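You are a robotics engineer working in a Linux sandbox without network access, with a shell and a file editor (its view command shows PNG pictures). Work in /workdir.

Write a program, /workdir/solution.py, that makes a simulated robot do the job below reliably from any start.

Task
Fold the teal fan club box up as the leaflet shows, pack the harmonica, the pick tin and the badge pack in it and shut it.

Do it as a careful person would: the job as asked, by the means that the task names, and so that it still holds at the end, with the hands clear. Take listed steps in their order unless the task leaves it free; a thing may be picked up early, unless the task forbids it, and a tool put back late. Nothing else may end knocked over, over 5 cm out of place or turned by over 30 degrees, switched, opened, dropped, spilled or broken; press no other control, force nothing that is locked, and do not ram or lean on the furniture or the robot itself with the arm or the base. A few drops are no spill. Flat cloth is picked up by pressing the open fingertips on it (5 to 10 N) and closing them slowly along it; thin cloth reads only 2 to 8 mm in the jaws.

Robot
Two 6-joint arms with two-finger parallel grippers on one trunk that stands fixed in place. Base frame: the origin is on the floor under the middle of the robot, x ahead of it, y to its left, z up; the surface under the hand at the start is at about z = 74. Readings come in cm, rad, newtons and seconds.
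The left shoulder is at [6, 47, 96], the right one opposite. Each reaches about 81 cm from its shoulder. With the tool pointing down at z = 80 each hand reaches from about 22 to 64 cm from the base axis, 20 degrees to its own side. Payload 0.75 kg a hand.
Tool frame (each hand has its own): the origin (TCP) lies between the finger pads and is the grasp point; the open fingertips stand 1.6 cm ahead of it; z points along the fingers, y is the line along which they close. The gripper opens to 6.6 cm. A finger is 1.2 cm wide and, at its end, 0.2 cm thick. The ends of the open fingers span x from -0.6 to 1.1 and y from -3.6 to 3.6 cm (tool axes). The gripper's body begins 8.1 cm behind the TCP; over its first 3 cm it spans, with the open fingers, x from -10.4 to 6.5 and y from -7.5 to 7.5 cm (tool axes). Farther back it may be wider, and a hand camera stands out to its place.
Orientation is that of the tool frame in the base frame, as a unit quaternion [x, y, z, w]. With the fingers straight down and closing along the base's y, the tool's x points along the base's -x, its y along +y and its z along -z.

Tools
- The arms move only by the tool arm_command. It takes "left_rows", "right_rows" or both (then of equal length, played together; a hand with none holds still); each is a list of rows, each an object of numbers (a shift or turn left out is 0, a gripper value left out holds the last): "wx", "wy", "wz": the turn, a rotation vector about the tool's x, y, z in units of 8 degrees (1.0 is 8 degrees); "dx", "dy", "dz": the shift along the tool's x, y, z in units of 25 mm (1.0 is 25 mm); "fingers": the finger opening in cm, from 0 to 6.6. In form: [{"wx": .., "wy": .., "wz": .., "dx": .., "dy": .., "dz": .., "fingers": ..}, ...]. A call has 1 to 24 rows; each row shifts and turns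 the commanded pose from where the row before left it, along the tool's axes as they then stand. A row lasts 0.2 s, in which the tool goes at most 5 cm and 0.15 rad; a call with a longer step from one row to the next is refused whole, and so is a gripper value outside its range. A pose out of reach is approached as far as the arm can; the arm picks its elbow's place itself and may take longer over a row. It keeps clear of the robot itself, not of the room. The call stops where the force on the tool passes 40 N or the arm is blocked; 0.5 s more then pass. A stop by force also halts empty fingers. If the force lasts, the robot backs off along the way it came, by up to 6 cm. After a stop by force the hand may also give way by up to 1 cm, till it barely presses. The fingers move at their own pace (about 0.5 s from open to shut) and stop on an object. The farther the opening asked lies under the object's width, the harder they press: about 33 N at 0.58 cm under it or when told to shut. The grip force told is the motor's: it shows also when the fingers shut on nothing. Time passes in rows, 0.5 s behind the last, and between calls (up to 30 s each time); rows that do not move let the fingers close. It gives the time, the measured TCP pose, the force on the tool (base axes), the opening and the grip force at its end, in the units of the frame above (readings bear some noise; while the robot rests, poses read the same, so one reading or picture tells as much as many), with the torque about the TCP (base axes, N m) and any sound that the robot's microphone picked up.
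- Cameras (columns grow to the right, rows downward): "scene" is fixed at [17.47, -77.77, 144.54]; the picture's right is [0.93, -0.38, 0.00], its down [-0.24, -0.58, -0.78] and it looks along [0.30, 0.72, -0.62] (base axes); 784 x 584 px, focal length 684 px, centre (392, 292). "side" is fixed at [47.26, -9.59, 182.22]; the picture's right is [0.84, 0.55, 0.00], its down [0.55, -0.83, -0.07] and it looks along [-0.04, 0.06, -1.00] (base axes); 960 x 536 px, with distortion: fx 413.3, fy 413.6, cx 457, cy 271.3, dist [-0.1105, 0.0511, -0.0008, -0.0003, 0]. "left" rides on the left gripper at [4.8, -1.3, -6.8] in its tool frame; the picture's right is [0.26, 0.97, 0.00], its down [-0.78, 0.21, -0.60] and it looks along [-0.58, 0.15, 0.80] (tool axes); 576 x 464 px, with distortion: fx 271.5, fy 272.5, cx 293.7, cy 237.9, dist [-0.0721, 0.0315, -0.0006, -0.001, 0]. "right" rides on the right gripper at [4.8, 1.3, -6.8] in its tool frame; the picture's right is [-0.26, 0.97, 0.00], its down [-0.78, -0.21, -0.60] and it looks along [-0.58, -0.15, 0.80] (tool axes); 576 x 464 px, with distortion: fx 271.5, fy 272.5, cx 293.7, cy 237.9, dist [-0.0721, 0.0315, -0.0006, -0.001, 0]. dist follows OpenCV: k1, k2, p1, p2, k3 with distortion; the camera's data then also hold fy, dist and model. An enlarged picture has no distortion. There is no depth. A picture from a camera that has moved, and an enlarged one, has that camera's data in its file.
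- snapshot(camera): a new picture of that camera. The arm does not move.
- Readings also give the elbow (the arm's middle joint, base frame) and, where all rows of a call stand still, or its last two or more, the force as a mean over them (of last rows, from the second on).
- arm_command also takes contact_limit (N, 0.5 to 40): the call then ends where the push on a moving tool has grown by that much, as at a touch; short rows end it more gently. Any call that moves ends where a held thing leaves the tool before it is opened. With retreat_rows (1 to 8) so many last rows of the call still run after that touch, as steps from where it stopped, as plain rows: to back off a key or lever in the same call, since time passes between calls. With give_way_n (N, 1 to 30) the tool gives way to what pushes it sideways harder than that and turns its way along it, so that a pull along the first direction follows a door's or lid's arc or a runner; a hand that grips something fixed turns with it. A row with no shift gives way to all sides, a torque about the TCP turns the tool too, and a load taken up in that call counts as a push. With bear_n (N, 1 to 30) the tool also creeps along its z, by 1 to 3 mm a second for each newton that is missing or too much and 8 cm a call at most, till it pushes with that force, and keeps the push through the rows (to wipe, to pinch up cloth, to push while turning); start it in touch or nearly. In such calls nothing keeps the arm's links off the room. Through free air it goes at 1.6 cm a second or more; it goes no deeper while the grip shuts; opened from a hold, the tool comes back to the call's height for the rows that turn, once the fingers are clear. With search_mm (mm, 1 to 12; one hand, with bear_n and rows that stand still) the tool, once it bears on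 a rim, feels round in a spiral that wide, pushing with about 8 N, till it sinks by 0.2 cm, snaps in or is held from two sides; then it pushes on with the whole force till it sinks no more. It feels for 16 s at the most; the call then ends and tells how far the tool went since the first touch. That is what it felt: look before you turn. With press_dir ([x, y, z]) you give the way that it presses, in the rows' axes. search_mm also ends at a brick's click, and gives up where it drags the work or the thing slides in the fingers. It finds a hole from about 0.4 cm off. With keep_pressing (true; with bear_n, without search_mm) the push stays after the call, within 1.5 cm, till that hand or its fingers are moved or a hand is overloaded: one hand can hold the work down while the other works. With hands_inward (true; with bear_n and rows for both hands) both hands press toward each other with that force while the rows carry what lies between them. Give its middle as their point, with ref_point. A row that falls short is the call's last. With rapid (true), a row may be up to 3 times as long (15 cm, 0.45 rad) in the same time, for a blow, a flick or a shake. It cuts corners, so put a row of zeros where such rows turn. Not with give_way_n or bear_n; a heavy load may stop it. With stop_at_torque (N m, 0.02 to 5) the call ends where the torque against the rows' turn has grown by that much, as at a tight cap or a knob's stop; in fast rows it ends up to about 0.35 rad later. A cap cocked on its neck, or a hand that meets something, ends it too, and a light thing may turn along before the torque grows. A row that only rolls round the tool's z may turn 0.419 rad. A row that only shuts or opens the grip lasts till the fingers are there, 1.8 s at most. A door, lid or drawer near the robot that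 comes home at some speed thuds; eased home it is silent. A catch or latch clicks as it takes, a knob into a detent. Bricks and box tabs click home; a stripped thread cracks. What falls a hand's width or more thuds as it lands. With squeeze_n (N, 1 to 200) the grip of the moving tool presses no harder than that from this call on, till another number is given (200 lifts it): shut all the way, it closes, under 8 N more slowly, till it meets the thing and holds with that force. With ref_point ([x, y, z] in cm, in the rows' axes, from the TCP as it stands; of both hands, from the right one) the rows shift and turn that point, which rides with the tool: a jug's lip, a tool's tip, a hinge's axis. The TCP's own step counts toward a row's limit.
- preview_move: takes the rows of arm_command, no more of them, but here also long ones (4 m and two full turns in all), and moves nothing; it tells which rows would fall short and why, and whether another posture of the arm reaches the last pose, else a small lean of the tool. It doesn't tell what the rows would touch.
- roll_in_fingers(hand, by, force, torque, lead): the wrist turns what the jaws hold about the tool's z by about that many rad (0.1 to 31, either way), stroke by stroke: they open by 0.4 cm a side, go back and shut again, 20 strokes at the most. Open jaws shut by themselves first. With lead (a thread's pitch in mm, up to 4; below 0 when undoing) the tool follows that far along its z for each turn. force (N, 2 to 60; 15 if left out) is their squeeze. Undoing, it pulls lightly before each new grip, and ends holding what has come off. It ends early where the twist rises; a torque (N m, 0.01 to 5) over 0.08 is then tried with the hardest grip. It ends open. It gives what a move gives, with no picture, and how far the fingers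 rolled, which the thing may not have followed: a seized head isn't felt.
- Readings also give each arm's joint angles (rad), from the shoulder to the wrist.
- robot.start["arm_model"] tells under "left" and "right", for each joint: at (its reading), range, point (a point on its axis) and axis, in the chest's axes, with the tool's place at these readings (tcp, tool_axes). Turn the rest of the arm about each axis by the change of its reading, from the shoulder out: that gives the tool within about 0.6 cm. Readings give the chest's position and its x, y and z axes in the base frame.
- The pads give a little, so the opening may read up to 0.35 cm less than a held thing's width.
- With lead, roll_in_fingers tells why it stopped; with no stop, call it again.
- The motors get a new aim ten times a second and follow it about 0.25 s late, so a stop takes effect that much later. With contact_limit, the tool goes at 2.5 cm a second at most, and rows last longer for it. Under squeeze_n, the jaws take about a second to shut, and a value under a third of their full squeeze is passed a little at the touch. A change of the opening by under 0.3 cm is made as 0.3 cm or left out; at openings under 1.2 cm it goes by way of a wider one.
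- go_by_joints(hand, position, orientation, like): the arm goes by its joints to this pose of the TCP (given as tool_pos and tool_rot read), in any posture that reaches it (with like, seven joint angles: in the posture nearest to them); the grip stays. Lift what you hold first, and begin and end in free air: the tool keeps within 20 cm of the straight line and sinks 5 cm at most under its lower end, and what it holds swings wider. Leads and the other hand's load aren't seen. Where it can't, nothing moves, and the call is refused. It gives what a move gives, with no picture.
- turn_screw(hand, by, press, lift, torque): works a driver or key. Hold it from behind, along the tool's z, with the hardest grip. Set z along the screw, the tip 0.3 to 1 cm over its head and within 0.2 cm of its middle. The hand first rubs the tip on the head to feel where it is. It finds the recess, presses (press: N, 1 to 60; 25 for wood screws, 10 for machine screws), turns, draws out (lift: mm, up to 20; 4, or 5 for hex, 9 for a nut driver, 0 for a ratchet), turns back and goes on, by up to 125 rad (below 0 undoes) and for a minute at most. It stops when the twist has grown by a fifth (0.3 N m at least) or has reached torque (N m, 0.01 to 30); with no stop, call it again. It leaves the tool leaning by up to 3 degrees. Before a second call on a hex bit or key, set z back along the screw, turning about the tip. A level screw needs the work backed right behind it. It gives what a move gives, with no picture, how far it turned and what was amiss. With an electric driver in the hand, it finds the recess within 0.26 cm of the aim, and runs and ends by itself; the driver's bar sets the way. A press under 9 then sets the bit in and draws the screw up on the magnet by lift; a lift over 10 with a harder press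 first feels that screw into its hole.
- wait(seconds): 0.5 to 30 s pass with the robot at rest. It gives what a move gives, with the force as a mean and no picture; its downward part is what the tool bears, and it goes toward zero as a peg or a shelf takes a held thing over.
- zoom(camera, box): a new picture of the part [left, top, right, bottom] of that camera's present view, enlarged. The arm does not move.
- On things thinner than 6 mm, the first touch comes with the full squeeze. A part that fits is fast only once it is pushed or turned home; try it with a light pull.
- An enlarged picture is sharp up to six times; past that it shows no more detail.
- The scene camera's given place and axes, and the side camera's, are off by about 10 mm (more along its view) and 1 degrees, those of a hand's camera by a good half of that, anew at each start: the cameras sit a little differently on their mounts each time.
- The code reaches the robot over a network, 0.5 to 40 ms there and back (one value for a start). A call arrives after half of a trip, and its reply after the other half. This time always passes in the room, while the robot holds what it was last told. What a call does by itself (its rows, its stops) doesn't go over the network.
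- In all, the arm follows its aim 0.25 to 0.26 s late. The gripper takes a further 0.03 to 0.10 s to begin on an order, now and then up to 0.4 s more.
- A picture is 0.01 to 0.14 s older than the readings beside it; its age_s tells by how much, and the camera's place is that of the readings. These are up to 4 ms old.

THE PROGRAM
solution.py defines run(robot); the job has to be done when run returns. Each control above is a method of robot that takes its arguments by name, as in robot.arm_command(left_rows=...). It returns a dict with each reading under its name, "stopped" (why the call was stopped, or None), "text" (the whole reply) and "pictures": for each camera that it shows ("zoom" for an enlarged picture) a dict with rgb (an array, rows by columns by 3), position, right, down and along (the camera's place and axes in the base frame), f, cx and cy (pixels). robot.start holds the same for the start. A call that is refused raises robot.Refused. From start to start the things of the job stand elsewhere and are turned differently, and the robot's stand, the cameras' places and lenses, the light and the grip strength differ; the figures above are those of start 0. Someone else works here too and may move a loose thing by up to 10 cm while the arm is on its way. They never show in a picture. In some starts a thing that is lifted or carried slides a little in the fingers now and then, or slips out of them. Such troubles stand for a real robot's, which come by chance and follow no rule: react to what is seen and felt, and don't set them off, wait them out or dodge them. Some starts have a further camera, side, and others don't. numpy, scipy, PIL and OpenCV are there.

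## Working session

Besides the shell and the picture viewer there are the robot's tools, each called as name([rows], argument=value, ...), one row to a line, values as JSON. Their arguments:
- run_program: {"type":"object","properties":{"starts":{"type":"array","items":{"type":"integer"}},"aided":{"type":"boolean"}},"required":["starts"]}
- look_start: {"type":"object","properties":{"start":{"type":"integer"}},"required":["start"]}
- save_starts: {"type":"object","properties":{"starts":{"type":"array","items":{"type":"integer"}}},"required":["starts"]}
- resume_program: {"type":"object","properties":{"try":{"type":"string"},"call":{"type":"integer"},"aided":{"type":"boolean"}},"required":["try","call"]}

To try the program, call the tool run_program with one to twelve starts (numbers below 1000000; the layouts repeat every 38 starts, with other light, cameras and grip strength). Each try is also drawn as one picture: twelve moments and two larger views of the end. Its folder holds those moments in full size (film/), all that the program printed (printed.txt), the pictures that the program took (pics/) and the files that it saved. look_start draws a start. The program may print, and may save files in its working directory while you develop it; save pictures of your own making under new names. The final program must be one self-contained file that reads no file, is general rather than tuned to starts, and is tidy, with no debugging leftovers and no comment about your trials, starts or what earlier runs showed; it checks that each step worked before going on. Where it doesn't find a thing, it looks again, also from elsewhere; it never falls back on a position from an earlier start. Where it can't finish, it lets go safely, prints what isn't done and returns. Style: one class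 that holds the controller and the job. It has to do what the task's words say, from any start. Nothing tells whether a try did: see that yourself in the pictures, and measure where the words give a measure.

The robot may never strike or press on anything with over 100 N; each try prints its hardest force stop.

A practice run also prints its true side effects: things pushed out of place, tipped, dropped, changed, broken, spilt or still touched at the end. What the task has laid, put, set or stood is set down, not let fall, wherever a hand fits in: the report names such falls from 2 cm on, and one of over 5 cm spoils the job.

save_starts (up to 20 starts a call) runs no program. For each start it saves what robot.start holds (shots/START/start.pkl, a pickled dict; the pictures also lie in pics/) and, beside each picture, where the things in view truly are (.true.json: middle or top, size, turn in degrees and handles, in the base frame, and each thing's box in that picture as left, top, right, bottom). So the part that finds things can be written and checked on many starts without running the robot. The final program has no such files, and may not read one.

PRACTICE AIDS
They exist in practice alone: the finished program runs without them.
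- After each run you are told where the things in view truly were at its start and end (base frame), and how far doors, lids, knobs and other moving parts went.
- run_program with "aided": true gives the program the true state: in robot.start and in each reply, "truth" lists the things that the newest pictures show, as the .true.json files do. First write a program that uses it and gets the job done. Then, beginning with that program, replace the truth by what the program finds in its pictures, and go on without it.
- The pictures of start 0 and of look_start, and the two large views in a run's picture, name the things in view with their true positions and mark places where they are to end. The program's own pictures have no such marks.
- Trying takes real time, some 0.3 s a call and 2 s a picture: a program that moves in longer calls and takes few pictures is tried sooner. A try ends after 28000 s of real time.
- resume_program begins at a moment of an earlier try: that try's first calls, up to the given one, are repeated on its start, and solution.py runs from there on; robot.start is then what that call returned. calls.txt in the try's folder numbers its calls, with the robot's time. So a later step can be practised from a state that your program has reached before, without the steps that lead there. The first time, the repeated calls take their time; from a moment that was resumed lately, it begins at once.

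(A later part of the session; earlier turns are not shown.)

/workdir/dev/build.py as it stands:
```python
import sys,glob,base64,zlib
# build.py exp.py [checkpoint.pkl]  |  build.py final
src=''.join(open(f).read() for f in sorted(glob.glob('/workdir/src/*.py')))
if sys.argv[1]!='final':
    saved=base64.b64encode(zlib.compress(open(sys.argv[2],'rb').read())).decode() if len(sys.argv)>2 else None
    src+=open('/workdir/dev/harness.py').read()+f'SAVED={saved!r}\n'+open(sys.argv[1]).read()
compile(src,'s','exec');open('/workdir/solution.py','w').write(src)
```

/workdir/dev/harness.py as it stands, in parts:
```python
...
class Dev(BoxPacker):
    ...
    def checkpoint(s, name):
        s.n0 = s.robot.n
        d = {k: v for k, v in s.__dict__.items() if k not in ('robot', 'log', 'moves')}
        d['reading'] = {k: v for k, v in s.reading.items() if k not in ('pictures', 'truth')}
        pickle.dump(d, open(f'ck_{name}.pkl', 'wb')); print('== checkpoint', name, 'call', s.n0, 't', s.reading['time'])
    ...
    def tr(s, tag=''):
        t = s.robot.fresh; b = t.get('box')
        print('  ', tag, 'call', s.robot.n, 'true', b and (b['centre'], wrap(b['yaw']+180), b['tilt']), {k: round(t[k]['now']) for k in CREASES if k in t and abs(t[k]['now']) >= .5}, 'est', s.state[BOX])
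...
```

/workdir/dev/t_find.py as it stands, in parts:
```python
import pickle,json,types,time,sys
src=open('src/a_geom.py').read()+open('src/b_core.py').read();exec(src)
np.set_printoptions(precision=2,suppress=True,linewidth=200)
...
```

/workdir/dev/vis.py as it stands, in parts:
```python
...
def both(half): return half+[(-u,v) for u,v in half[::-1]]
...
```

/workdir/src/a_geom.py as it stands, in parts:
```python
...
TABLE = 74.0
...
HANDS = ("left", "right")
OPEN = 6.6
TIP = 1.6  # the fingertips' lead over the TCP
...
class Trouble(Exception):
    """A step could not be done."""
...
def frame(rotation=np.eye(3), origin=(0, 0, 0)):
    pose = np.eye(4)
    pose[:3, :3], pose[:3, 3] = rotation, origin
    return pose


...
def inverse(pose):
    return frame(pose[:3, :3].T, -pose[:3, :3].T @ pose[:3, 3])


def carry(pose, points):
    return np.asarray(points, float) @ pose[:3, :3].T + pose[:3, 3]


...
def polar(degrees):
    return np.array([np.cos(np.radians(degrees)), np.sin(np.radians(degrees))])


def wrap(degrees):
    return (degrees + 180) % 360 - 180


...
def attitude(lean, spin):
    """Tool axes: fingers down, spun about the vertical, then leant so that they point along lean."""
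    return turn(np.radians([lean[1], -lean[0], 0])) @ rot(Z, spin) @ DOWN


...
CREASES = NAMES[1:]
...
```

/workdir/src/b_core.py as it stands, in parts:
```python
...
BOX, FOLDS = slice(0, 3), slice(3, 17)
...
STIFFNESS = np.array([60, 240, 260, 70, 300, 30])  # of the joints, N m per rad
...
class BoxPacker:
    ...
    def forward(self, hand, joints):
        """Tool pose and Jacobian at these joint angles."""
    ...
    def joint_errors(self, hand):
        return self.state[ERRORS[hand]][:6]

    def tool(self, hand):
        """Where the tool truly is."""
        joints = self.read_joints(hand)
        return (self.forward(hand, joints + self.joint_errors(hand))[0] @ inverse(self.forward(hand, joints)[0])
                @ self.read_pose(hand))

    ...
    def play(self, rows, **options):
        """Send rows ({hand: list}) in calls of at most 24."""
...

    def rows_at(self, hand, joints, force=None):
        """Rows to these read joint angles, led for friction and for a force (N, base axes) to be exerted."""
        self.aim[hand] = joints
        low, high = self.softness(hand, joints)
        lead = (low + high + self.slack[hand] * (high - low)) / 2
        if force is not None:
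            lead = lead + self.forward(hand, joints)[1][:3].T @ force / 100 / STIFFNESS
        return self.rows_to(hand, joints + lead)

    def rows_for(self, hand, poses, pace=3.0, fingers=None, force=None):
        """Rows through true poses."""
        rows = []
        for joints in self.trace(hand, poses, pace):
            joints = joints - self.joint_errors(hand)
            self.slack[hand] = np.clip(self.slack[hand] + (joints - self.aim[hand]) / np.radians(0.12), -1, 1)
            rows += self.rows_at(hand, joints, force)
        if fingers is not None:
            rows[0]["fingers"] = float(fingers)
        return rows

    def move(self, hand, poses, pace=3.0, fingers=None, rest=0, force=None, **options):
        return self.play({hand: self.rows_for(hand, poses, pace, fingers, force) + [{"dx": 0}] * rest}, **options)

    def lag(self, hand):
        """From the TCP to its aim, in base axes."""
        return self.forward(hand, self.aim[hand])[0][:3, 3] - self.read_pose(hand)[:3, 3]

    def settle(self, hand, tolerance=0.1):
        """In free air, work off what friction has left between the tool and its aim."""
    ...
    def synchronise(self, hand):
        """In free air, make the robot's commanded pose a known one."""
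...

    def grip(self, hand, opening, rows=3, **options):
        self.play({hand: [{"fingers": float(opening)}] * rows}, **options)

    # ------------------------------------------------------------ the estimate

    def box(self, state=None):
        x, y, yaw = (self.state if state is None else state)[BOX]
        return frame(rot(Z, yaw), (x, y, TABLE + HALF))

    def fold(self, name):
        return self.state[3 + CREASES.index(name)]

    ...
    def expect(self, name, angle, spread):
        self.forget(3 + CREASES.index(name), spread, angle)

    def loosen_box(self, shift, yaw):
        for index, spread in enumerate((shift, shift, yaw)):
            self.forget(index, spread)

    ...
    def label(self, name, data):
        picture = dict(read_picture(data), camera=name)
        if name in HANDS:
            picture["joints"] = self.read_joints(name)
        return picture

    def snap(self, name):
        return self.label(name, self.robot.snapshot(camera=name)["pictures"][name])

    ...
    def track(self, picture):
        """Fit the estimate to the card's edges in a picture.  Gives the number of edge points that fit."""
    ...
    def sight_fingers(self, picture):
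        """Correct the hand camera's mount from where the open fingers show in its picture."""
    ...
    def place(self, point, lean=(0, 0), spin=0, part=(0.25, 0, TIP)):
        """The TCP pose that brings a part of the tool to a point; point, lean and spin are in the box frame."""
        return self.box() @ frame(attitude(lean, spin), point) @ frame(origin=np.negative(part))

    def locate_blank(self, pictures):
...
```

View /tmp/m.png

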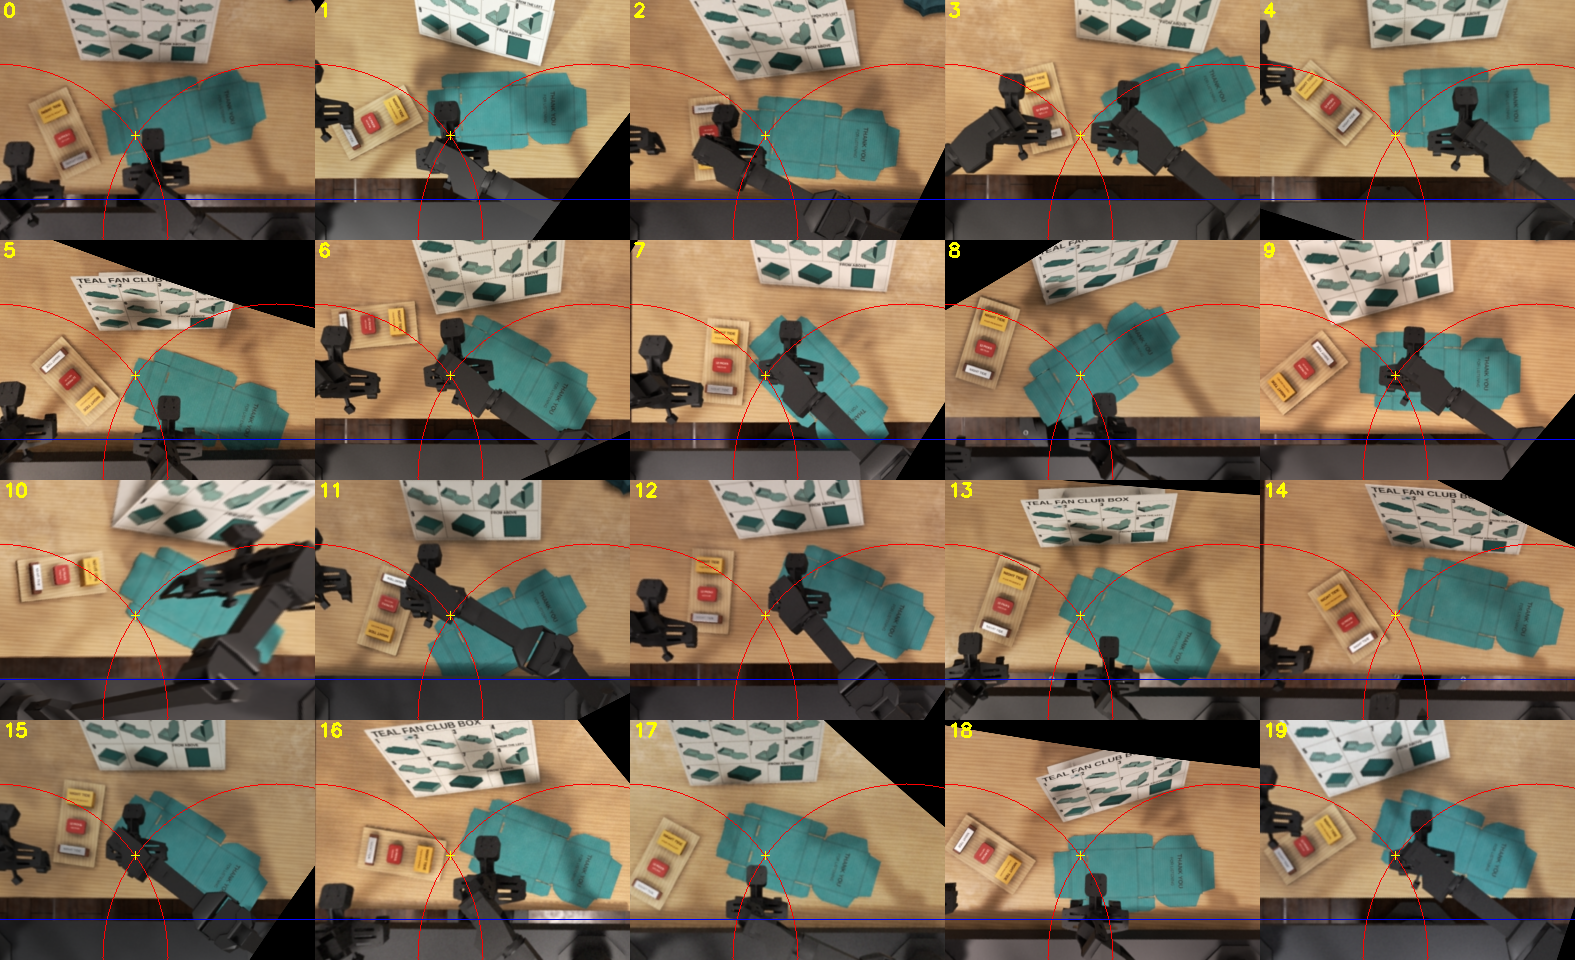

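```bash
cd /workdir && python3 - <<'E'
s=open('src/b_core.py').read()
old=s[s.index('    def move(self'):s.index('    def lag(')]
new='''    def move(self, hand, poses, pace=3.0, fingers=None, rest=0, press=0, **options):
        """Go through poses, bearing down with press newtons.  False if the move was stopped."""
        rows = self.rows_for(hand, poses, pace, fingers, -press * Z)
        return self.play({hand: rows + [{"dx": 0}] * rest}, **options)

'''
s=s.replace(old,new)
s=s.replace("def rows_at(self, hand, joints, force=None):","def rows_at(self, hand, joints, force=np.zeros(3)):")
s=s.replace('''        if force is not None:
            lead = lead + self.forward(hand, joints)[1][:3].T @ force / 100 / STIFFNESS
''','''        lead += self.forward(hand, joints)[1][:3].T @ force / 100 / STIFFNESS
''').replace("fingers=None, force=None):","fingers=None, force=np.zeros(3)):")
s=s.replace('''    def grip(self, hand, opening, rows=3, **options):
        self.play({hand: [{"fingers": float(opening)}] * rows}, **options)
''','''    def grip(self, hand, opening, rows=3, **options):
        self.play({hand: [{"fingers": float(opening)}] * rows}, **options)

    def width(self, hand):
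        return self.reading[hand + "_grip_width"]

    def squeeze(self, hand):
        return self.reading[hand + "_grasp_force"]
''')
open('src/b_core.py','w').write(s)
E
cat > src/c_job.py <<'E'

    # ------------------------------------------------------------ looking

    def look(self, hand):
        return self.track(self.snap(hand))

    def tip(self, hand, side=0):
        """Box-frame place of the fingertip on that side of the tool, or of the point between both."""
        return carry(inverse(self.box()) @ self.tool(hand), (0.25, side * self.width(hand) / 2, TIP))

    def park(self, hand):
        sign = 1 if hand == "left" else -1
        high = self.tool(hand)
        high[2, 3] = max(high[2, 3], TABLE + 16)
        self.move(hand, [high, frame(attitude((0, 0), -20 * sign), (30, 30 * sign, 100))])

    def survey(self):
        """Find the blank, and learn each arm's errors by seeing it from several postures."""
        pictures = [self.label(name, self.robot.start["pictures"][name]) for name in self.fixed_cameras + list(HANDS)]
        self.locate_blank(pictures)
        for picture in pictures:
            self.track(picture)
        for hand in HANDS:
            self.synchronise(hand)
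        self.park("left")
        self.study("right", [(-6, -6, 88, (0, 0), 0), (-6, 4, 86, (15, 15), -60), (-4, -12, 84, (25, -10), 40),
                             (-8, -2, 84, (-10, 20), 110), (-4, -14, 88, (0, 0), 170), (-8, 6, 83, (0, 30), 60)])

    def study(self, hand, views):
        x, y = self.state[:2]
        for ahead, aside, z, lean, spin in views:
            self.move(hand, [frame(attitude(lean, spin), (np.clip(x + ahead, 30, 42), y + aside, z))], rest=2)
            self.look(hand)
        self.sight_fingers(self.snap(hand))

    # ------------------------------------------------------------ holding and sliding the box

    def bear_on(self, hand, pose, press):
        """Come down onto the card with the tool at pose, and bear on it."""
        self.move(hand, [frame(origin=0.6 * Z) @ pose], pace=1.5, rest=1)
        self.settle(hand, 0.15)
        self.move(hand, [pose], pace=0.5, rest=1, press=press)

    def lift_off(self, hand, height=8):
        pose = self.tool(hand)
        self.move(hand, [frame(origin=0.6 * Z) @ pose], pace=0.5)
        self.move(hand, [frame(origin=height * Z) @ pose])

    def slide_box(self, x, y, yaw=0, spot=(0, -4), lean=(0, 10)):
        """Press the open right fingertips on the floor and slide the box to a place."""
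        for _ in range(3):
            self.move("right", [self.place((*spot, 12), lean, 90), self.place((*spot, 7), lean, 90)], fingers=OPEN, rest=1)
            self.look("right")
            start, goal = self.state[BOX].copy(), np.array([x, y, yaw])
            if (abs(goal - start) < (1, 1, 2.5)).all():
                return
            hold = self.place((*spot, 0.25), lean, 90)
            self.bear_on("right", hold, 8)
            grasp = inverse(self.box()) @ self.tool("right")
            hold = inverse(self.box()) @ hold
            shares = np.linspace(0, 1, 9)[1:, None] ** (1, 0.6 if y < start[1] else 1.6, 1)
            self.move("right", [self.box(start + share * (goal - start)) @ hold for share in shares], 1.2, press=8, rest=2)
            moved = self.tool("right") @ inverse(grasp)
            self.state[BOX] = *moved[:2, 3], np.degrees(np.arctan2(moved[1, 0], moved[0, 0]))
            self.loosen_box(0.8, 3)
            self.lift_off("right", 4)
        raise Trouble("the box could not be slid into reach")

    # ------------------------------------------------------------ folding with one hand

    def astride(self, spot, out, spin, roll, width):
        """The pose with the inner fingertip on a spot; a positive roll lifts the finger that lies towards out."""
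        inner = -np.sign(polar(spin + 90) @ out)
        part = (0.25, inner * (width / 2 + 0.25 * (roll > 0)), TIP)
        return self.place((*(spot - 0.25 * (roll > 0) * out), 0.17), roll * out, spin, part)

    def peel(self, crease, out, spin, span, roll):
        """Pinch a flat panel between its edge and a fingertip that stands inside its crease, and roll it up."""
        spot = crease - (OPEN - span - 0.45) * out
        for tilt in (-2.7, -3.3, -2.2):
            self.move("right", [frame(origin=4 * Z) @ self.astride(spot, out, spin, tilt, OPEN)], fingers=OPEN, rest=1)
            self.look("right")
            self.bear_on("right", self.astride(spot, out, spin, tilt, OPEN), 7)
            self.move("right", [self.astride(spot + 0.3 * out, out, spin, tilt, OPEN - 0.7)], 0.5, span, 4, 13, squeeze_n=12)
            self.note("pinch")
            inner = -np.sign(polar(spin + 90) @ out)
            here, width = self.tip("right", inner)[:2], self.width("right")
            held = self.squeeze("right") > 3 and self.move("right", [self.astride(here, out, spin, 20, width)], 0.8, press=17)
            self.note("20")
            if held and self.squeeze("right") > 1.5:
                self.move("right", [self.astride(here, out, spin, roll, width - 0.2)], 0.8, span - 0.35, press=17)
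                self.note("top")
                return here
            self.loosen_box(0.5, 1)
            self.lift_off("right", 3)
            self.synchronise("right")
        raise Trouble("a panel could not be lifted off the table")

    def raise_side(self, name):
        """Ratchet a side up with the right hand, then clamp it and bend it well past upright."""
        out = np.array([1.0 if name == "far" else -1.0, 0])
        crease, spin = 8.15 * out, 90
        spot, roll = self.peel(crease, out, spin, 5.0, 46), 46
        for _ in range(4):
            width = self.width("right")
            self.move("right", [self.astride(spot, out, spin, roll - 24, width)], 1.2, press=10)
            wide = min(OPEN, width + 1.5)
            self.move("right", [self.astride(spot, out, spin, roll - 28, wide), self.astride(spot, out, spin, 0, wide)],
                      1.2, wide, press=10)
            self.note("rest")
            self.grip("right", 0, 8, squeeze_n=8)
            self.note("closed")
            spot, width = self.tip("right", out[0])[:2], self.width("right")
            roll = 44 if width < 1 else 48
            self.move("right", [self.astride(spot, out, spin, roll, width)], 1.0, press=14, rest=1)
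            self.note("rolled")
            if width < 1:
                break
        else:
            raise Trouble(f"the {name} side could not be raised")
        self.move("right", [self.astride(spot, out, spin, 0, width)], 1.2, press=8)
        self.move("right", [self.astride(spot, out, spin, 0, 4)], 0.6, 4, press=4)
        self.state[:2] += self.box()[:2, :2] @ (spot + 0.25 * out - crease)
        self.loosen_box(0.6, 2)
        self.expect(name, 68, 6)
        self.lift_off("right")
        self.synchronise("right")
        self.look("right")
        self.note("done")
E
cat >> dev/harness.py <<'E'
def note(s, tag, hand='right'):
    if 'truth' in s.reading or s.robot.truth:
        s.snap(getattr(s, 'notecam', 'scene')); t = s.robot.fresh; b = t.get('box')
    else: t = {}; b = None
    A = s.forward(hand, s.aim[hand]+s.joint_errors(hand))[0]; I = inverse(s.box())
    print(' ', tag, s.robot.n, b and (*b['centre'], wrap(b['yaw']+180), b['tilt']), {k: round(t[k]['now'],1) for k in CREASES if k in t and abs(t[k]['now']) >= 1.5}, 'aim', carry(I@A, (.25,0,TIP)), 'is', s.tip(hand), 'F', (np.array(s.reading[hand+'_ft_force'])@s.box()[:3,:3]).round(0), 'w', s.width(hand), s.squeeze(hand))
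Dev.note = note
def est(s): print('   est', s.state[BOX], {k: round(s.fold(k),1) for k in CREASES if abs(s.fold(k)) > 1.5})
Dev.est = est
E
cat > dev/e6.py <<'E'
def experiment(j):
    j.survey();j.tr()
    j.slide_box(36,-21);j.note('slid');j.est()
    j.checkpoint('slid')
    j.raise_side('far');j.est()
    j.slide_box(40,-21);j.note('slid');j.est()
    j.raise_side('near');j.est()
    j.checkpoint('sides')
E
python3 dev/build.py dev/e6.py; python3 dev/mock.py 2
```

```text
== checkpoint slid call 30 t 36.199999999999996
Traceback (most recent call last):
  File "<string>", line 856, in run
  File "<string>", line 873, in experiment
  File "<string>", line 765, in raise_side
  File "<string>", line 759, in peel
Trouble: a panel could not be lifted off the table 68 64
```

```bash
cd /workdir && cat src/a_geom.py
```

```text
"""Fold the teal mailer box as its leaflet shows, pack the three gifts and shut the lid.

Lengths are in cm and fold angles in degrees.  The box frame has its origin in the middle
of the floor panel: u points to the far side, v to the front wall, w up.
"""
import cv2
import numpy as np
from scipy.ndimage import gaussian_filter1d
from scipy.spatial.transform import Rotation

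TABLE = 74.0
HALF = 0.15  # half the card's thickness
HANDS = ("left", "right")
OPEN = 6.6
TIP = 1.6  # the fingertips' lead over the TCP
DOWN = np.diag([-1.0, 1.0, -1.0])
X, Y, Z = np.eye(3)


class Trouble(Exception):
    """A step could not be done."""


# ---------------------------------------------------------------- geometry

def unit(v):
    v = np.asarray(v, float)
    return v / np.linalg.norm(v)


def turn(vector):
    """Rotation matrix of a rotation vector in radians."""
    return cv2.Rodrigues(np.asarray(vector, float))[0]


def rot(axis, degrees):
    return turn(unit(axis) * np.radians(degrees))


def rotvec(matrix):
    return Rotation.from_matrix(matrix).as_rotvec()


def frame(rotation=np.eye(3), origin=(0, 0, 0)):
    pose = np.eye(4)
    pose[:3, :3], pose[:3, 3] = rotation, origin
    return pose


def about(point, rotation):
    return frame(rotation, point - rotation @ point)


def inverse(pose):
    return frame(pose[:3, :3].T, -pose[:3, :3].T @ pose[:3, 3])


def carry(pose, points):
    return np.asarray(points, float) @ pose[:3, :3].T + pose[:3, 3]


def twist(six):
    return frame(turn(six[3:]), six[:3])


def polar(degrees):
    return np.array([np.cos(np.radians(degrees)), np.sin(np.radians(degrees))])


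def wrap(degrees):
    return (degrees + 180) % 360 - 180


def within(polygon, points):
    a, b = polygon, np.roll(polygon, -1, 0)
    x, y = points[:, :1], points[:, 1:2]
    cut = (b[:, 0] - a[:, 0]) * (y - a[:, 1]) / (b[:, 1] - a[:, 1] + 1e-12) + a[:, 0]
    return (((a[:, 1] > y) != (b[:, 1] > y)) & (x < cut)).sum(1) % 2 == 1


def attitude(lean, spin):
    """Tool axes: fingers down, spun about the vertical, then leant so that they point along lean."""
    return turn(np.radians([lean[1], -lean[0], 0])) @ rot(Z, spin) @ DOWN


def lean_and_spin(rotation):
    along = rotation[:, 2]
    size = np.hypot(*along[:2])
    lean = along[:2] / max(size, 1e-9) * np.degrees(np.arctan2(size, -along[2]))
    upright = turn(np.radians([-lean[1], lean[0], 0])) @ rotation
    return lean, np.degrees(np.arctan2(-upright[0, 1], upright[1, 1]))


# ---------------------------------------------------------------- the blank

def make_panels():
    """Name -> (parent, point on the crease, crease axis, anticlockwise outline when flat)."""
    def mirrored(half):
        return half + [(-u, v) for u, v in half[::-1]]

    panels = {
        "floor": (None, (0, 0), (1, 0), mirrored([(8.15, -8.66), (8.15, 8.66)])),
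        "front": ("floor", (0, 8.66), (1, 0), mirrored([(8.15, 8.66), (8.15, 13.66)])),
        "top": ("front", (0, 13.66), (1, 0), mirrored([(7.82, 13.66), (7.82, 14.32)])),
        "inner": ("top", (0, 14.32), (1, 0), mirrored(
            [(7.82, 14.32), (7.57, 19.1), (6.15, 19.1), (5.95, 19.4), (2.95, 19.4), (2.75, 19.1)])),
        "back": ("floor", (0, -8.66), (-1, 0), mirrored([(8.15, -13.66), (8.15, -8.66)])),
        "lid": ("back", (0, -13.66), (-1, 0), mirrored([(7.82, -29.8), (7.82, -13.66)])),
        "flap": ("lid", (0, -29.8), (-1, 0), mirrored([(6.05, -33.95), (7.2, -29.8)])),
    }
    for name, sign in (("near", -1), ("far", 1)):
        parts = {
            "": ("floor", (8.15, 0), (0, -sign), [(8.15, -8.33), (13.15, -8.33), (13.15, 8.33), (8.15, 8.33)]),
            " front ear": (name, (0, 8.33), (1, 0),
                           [(8.45, 8.33), (12.98, 8.33), (12.98, 12.15), (12.0, 14.26), (8.45, 14.26)]),
            " back ear": (name, (0, -8.33), (-1, 0),
                          [(8.45, -14.14), (11.98, -14.14), (12.98, -12.1), (12.98, -8.33), (8.45, -8.33)]),
            " wing": ("lid", (7.82, 0), (0, -sign), [(7.82, -29.1), (11.87, -27.6), (11.87, -18.8), (10.92, -16.95),
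                                                     (9.83, -15.47), (8.85, -14.68), (7.82, -14.27)]),
        }
        for part, (parent, (u, v), axis, outline) in parts.items():
            panels[name + part] = (parent, (sign * u, v), axis, [(sign * a, b) for a, b in outline][::sign])
    return {name: (parent, np.array([*point, 0.0]), np.array([*axis, 0.0]), np.array(outline, float))
            for name, (parent, point, axis, outline) in panels.items()}


PANELS = make_panels()
NAMES = list(PANELS)
CREASES = NAMES[1:]
SLOTS = [np.array([(u + a * 1.8, 8.0 + b * 0.21) for a, b in ((-1, -1), (-1, 1), (1, 1), (1, -1))])
         for u in (-4.45, 4.45)]


def carried_by(crease, panel):
    return panel is not None and (panel == crease or carried_by(crease, PANELS[panel][0]))


CARRIES = np.array([[carried_by(crease, panel) for panel in NAMES] for crease in CREASES])


def panel_frames(box, angles):
    frames = {"floor": box}
    for name, angle in zip(CREASES, angles):
        parent, point, axis, _ = PANELS[name]
        frames[name] = frames[parent] @ about(point, rot(axis, angle))
    return np.array([frames[name] for name in NAMES])


def make_edges(step=0.5):
    """Points along all cut edges: panel number, place on the flat blank, direction."""
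    outlines = [(k, PANELS[name][3]) for k, name in enumerate(NAMES)] + [(0, slot) for slot in SLOTS]
    panel, place, way = [], [], []
    for k, outline in outlines:
        for a, b in zip(outline, np.roll(outline, -1, 0)):
            count = int(np.linalg.norm(b - a) / step)
            for share in (np.arange(count) + 0.5) / max(count, 1):
                point, along = a + share * (b - a), unit(b - a)
                beyond = (point + 0.05 * np.array([along[1], -along[0]]))[None]
                crease = any(within(other, beyond)[0] for _, other in outlines[:len(NAMES)])
                in_slot = any(within(slot, beyond)[0] for slot in SLOTS)
                panel.append((k, crease and not in_slot))
                place.append([*point, 0])
                way.append([*along, 0])
    return np.array(panel)[:, 0], np.array(panel)[:, 1] == 1, np.array(place), np.array(way)


EDGE_PANEL, EDGE_IS_CREASE, EDGE_PLACE, EDGE_WAY = make_edges()


def first_hit(frames, eye, rays):
    """How far along each ray the first panel lies, and its number (-1 for none)."""
    depth, which = np.full(len(rays), np.inf), np.full(len(rays), -1)
    for k, pose in enumerate(frames):
        start, way = carry(inverse(pose), eye), rays @ pose[:3, :3]
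        for face in (-HALF, HALF):
            reach = (face - start[2]) / np.where(abs(way[:, 2]) < 1e-9, 1e-9, way[:, 2])
            spot = (start + reach[:, None] * way)[:, :2]
            hit = (reach > 0) & (reach < depth) & within(PANELS[NAMES[k]][3], spot)
            if k == 0:
                hit &= ~within(SLOTS[0], spot) & ~within(SLOTS[1], spot)
            depth[hit], which[hit] = reach[hit], k
    return depth, which


# ---------------------------------------------------------------- pictures

def read_picture(data):
    axes = np.column_stack([data["right"], data["down"], data["along"]])
    return {"rgb": data["rgb"],
            "smooth": cv2.GaussianBlur(data["rgb"].astype("f4"), (0, 0), 0.8),
            "pose": frame(Rotation.from_matrix(axes).as_matrix(), data["position"]),
            "lens": np.array([[data["f"], 0, data["cx"] - 0.5], [0, data.get("fy", data["f"]), data["cy"] - 0.5],
                              [0, 0, 1.0]]),
            "dist": np.array(data.get("dist", np.zeros(5)), float)}


def project(picture, pose, points):
    """Pixels of base-frame points for a camera at pose; far outside the picture for points behind it."""
    local = carry(inverse(pose), points)
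    depth = np.maximum(local[..., 2], 1e-3)
    x, y = np.clip(local[..., 0] / depth, -3, 3), np.clip(local[..., 1] / depth, -3, 3)
    k1, k2, p1, p2, k3 = picture["dist"]
    r = x * x + y * y
    gain = 1 + r * (k1 + r * (k2 + r * k3))
    bent = np.stack([x * gain + 2 * p1 * x * y + p2 * (r + 2 * x * x),
                     y * gain + p1 * (r + 2 * y * y) + 2 * p2 * x * y], -1)
    return np.where(local[..., 2:] > 1, bent * np.diag(picture["lens"])[:2] + picture["lens"][:2, 2], -1e4)


def rays_of(picture, pose, pixels):
    flat = cv2.undistortPoints(np.asarray(pixels, float).reshape(-1, 1, 2), picture["lens"], picture["dist"])
    return np.column_stack([flat.reshape(-1, 2), np.ones(len(flat))]) @ pose[:3, :3].T


def in_view(picture, pixels, margin=3):
    height, width = picture["rgb"].shape[:2]
    return ((pixels > margin) & (pixels < (width - 1 - margin, height - 1 - margin))).all(-1)


def colours_at(picture, pixels):
    return cv2.remap(picture["smooth"], pixels[..., 0].astype("f4"), pixels[..., 1].astype("f4"), cv2.INTER_LINEAR)


def tealness(colours):
    return (colours[..., 1] - colours[..., 0]) / (colours[..., 1] + colours[..., 0] + 12)


def visible_edges(picture, pose, frames):
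    """The card's edges that the camera sees: number, point in its panel, pixel, outward normal, panel behind."""
    own = frames[EDGE_PANEL]

    def placed(local):
        return np.einsum("nij,nj->ni", own[:, :3, :3], local) + own[:, :3, 3]

    def pixels_of(local):
        return project(picture, pose, placed(local))

    middle = pixels_of(EDGE_PLACE)
    normal = (pixels_of(EDGE_PLACE + 0.05 * EDGE_WAY) - middle)[:, ::-1] * (1, -1)
    normal /= np.linalg.norm(normal, axis=1)[:, None] + 1e-9
    normal *= np.sign(((pixels_of(EDGE_PLACE + 0.05 * np.cross(EDGE_WAY, Z)) - middle) * normal).sum(1))[:, None]
    outer_face = np.sign(((pixels_of(EDGE_PLACE + 0.05 * Z) - middle) * normal).sum(1))
    local = EDGE_PLACE + HALF * outer_face[:, None] * Z
    pixels = pixels_of(local)
    index = np.flatnonzero(in_view(picture, pixels) & normal.any(1))
    if len(index) == 0:
        return index, local[index], pixels[index], normal[index], index
    depth, behind = first_hit(frames, pose[:3, 3], rays_of(picture, pose, pixels[index] + normal[index]))
    free = depth > carry(inverse(pose), placed(local)[index])[:, 2] + 0.8
    index = index[free]
    return index, local[index], pixels[index], normal[index], behind[free]


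def best_peak(strength, allowed, steps, reach):
    """For each row, the offset of the strongest allowed peak (nearer ones are favoured) and its height."""
    peak = (strength >= np.roll(strength, 1, 1)) & (strength > np.roll(strength, -1, 1))
    score = np.where(peak & allowed & (abs(steps) <= reach), strength * np.exp(-0.5 * (steps / reach) ** 2), 0)
    rows, k = np.arange(len(score)), np.clip(score.argmax(1), 1, len(steps) - 2)
    a, b, c = strength[rows, k - 1], strength[rows, k], strength[rows, k + 1]
    return steps[k] + 0.25 * (a - c) / np.minimum(a - 2 * b + c, -1e-6), score.max(1)


def match_outline(picture, pixels, normals, reach):
    """Search along each normal for the step from card to background: found, offset."""
    steps = np.arange(-reach - 6, reach + 6.01, 0.5)
    colours = colours_at(picture, pixels[:, None] + steps[None, :, None] * normals[:, None])
    red, teal = colours[..., 0], tealness(colours)
    card_inside = np.maximum.reduce([np.roll(teal, k, 1) for k in (4, 7, 11)]) > 0.1
    table_outside = (np.roll(teal, -3, 1) < 0.03) & (np.roll(red, -3, 1) > 1.25 * np.roll(red, 3, 1) + 4)
    offset, score = best_peak(np.gradient(gaussian_filter1d(red, 1.0, axis=1), axis=1),
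                              card_inside & table_outside, steps, reach)
    return score > 1, offset


MAP_ORIGIN, MAP_CELL, MAP_SHAPE = np.array([0.0, -80.0]), 0.5, (200, 280)
MAP_XY = MAP_ORIGIN + MAP_CELL * np.dstack(np.meshgrid(*map(np.arange, MAP_SHAPE), indexing="ij"))


def from_above(picture, pose, height, places=MAP_XY):
    """The picture's colours on a level grid; black where it shows nothing."""
    points = np.dstack([places, np.full(places.shape[:2], height)])
    return colours_at(picture, project(picture, pose, points))


def find_flat_blank(evidence):
    """Best (x, y, yaw) of the flat blank in a map of teal (+) and not teal (-), and its score."""
    best, half = (-np.inf, None), 76
    for yaw in range(-180, 180, 3):
        mask = np.zeros((2 * half + 1,) * 2, "u1")
        for *_, outline in PANELS.values():
            cells = outline @ rot(Z, yaw)[:2, :2].T / MAP_CELL + half
            cv2.fillPoly(mask, [np.round(cells[:, ::-1]).astype("i4")], 1)
        template = 2.0 * mask - cv2.dilate(mask, np.ones((13, 13), "u1"))
        score = cv2.filter2D(evidence, -1, template / mask.sum(), borderType=cv2.BORDER_CONSTANT)
        cell = np.unravel_index(score.argmax(), score.shape)
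        if score[cell] > best[0]:
            best = (score[cell], np.array([*MAP_XY[cell], yaw]))
    return best[1], best[0]
```

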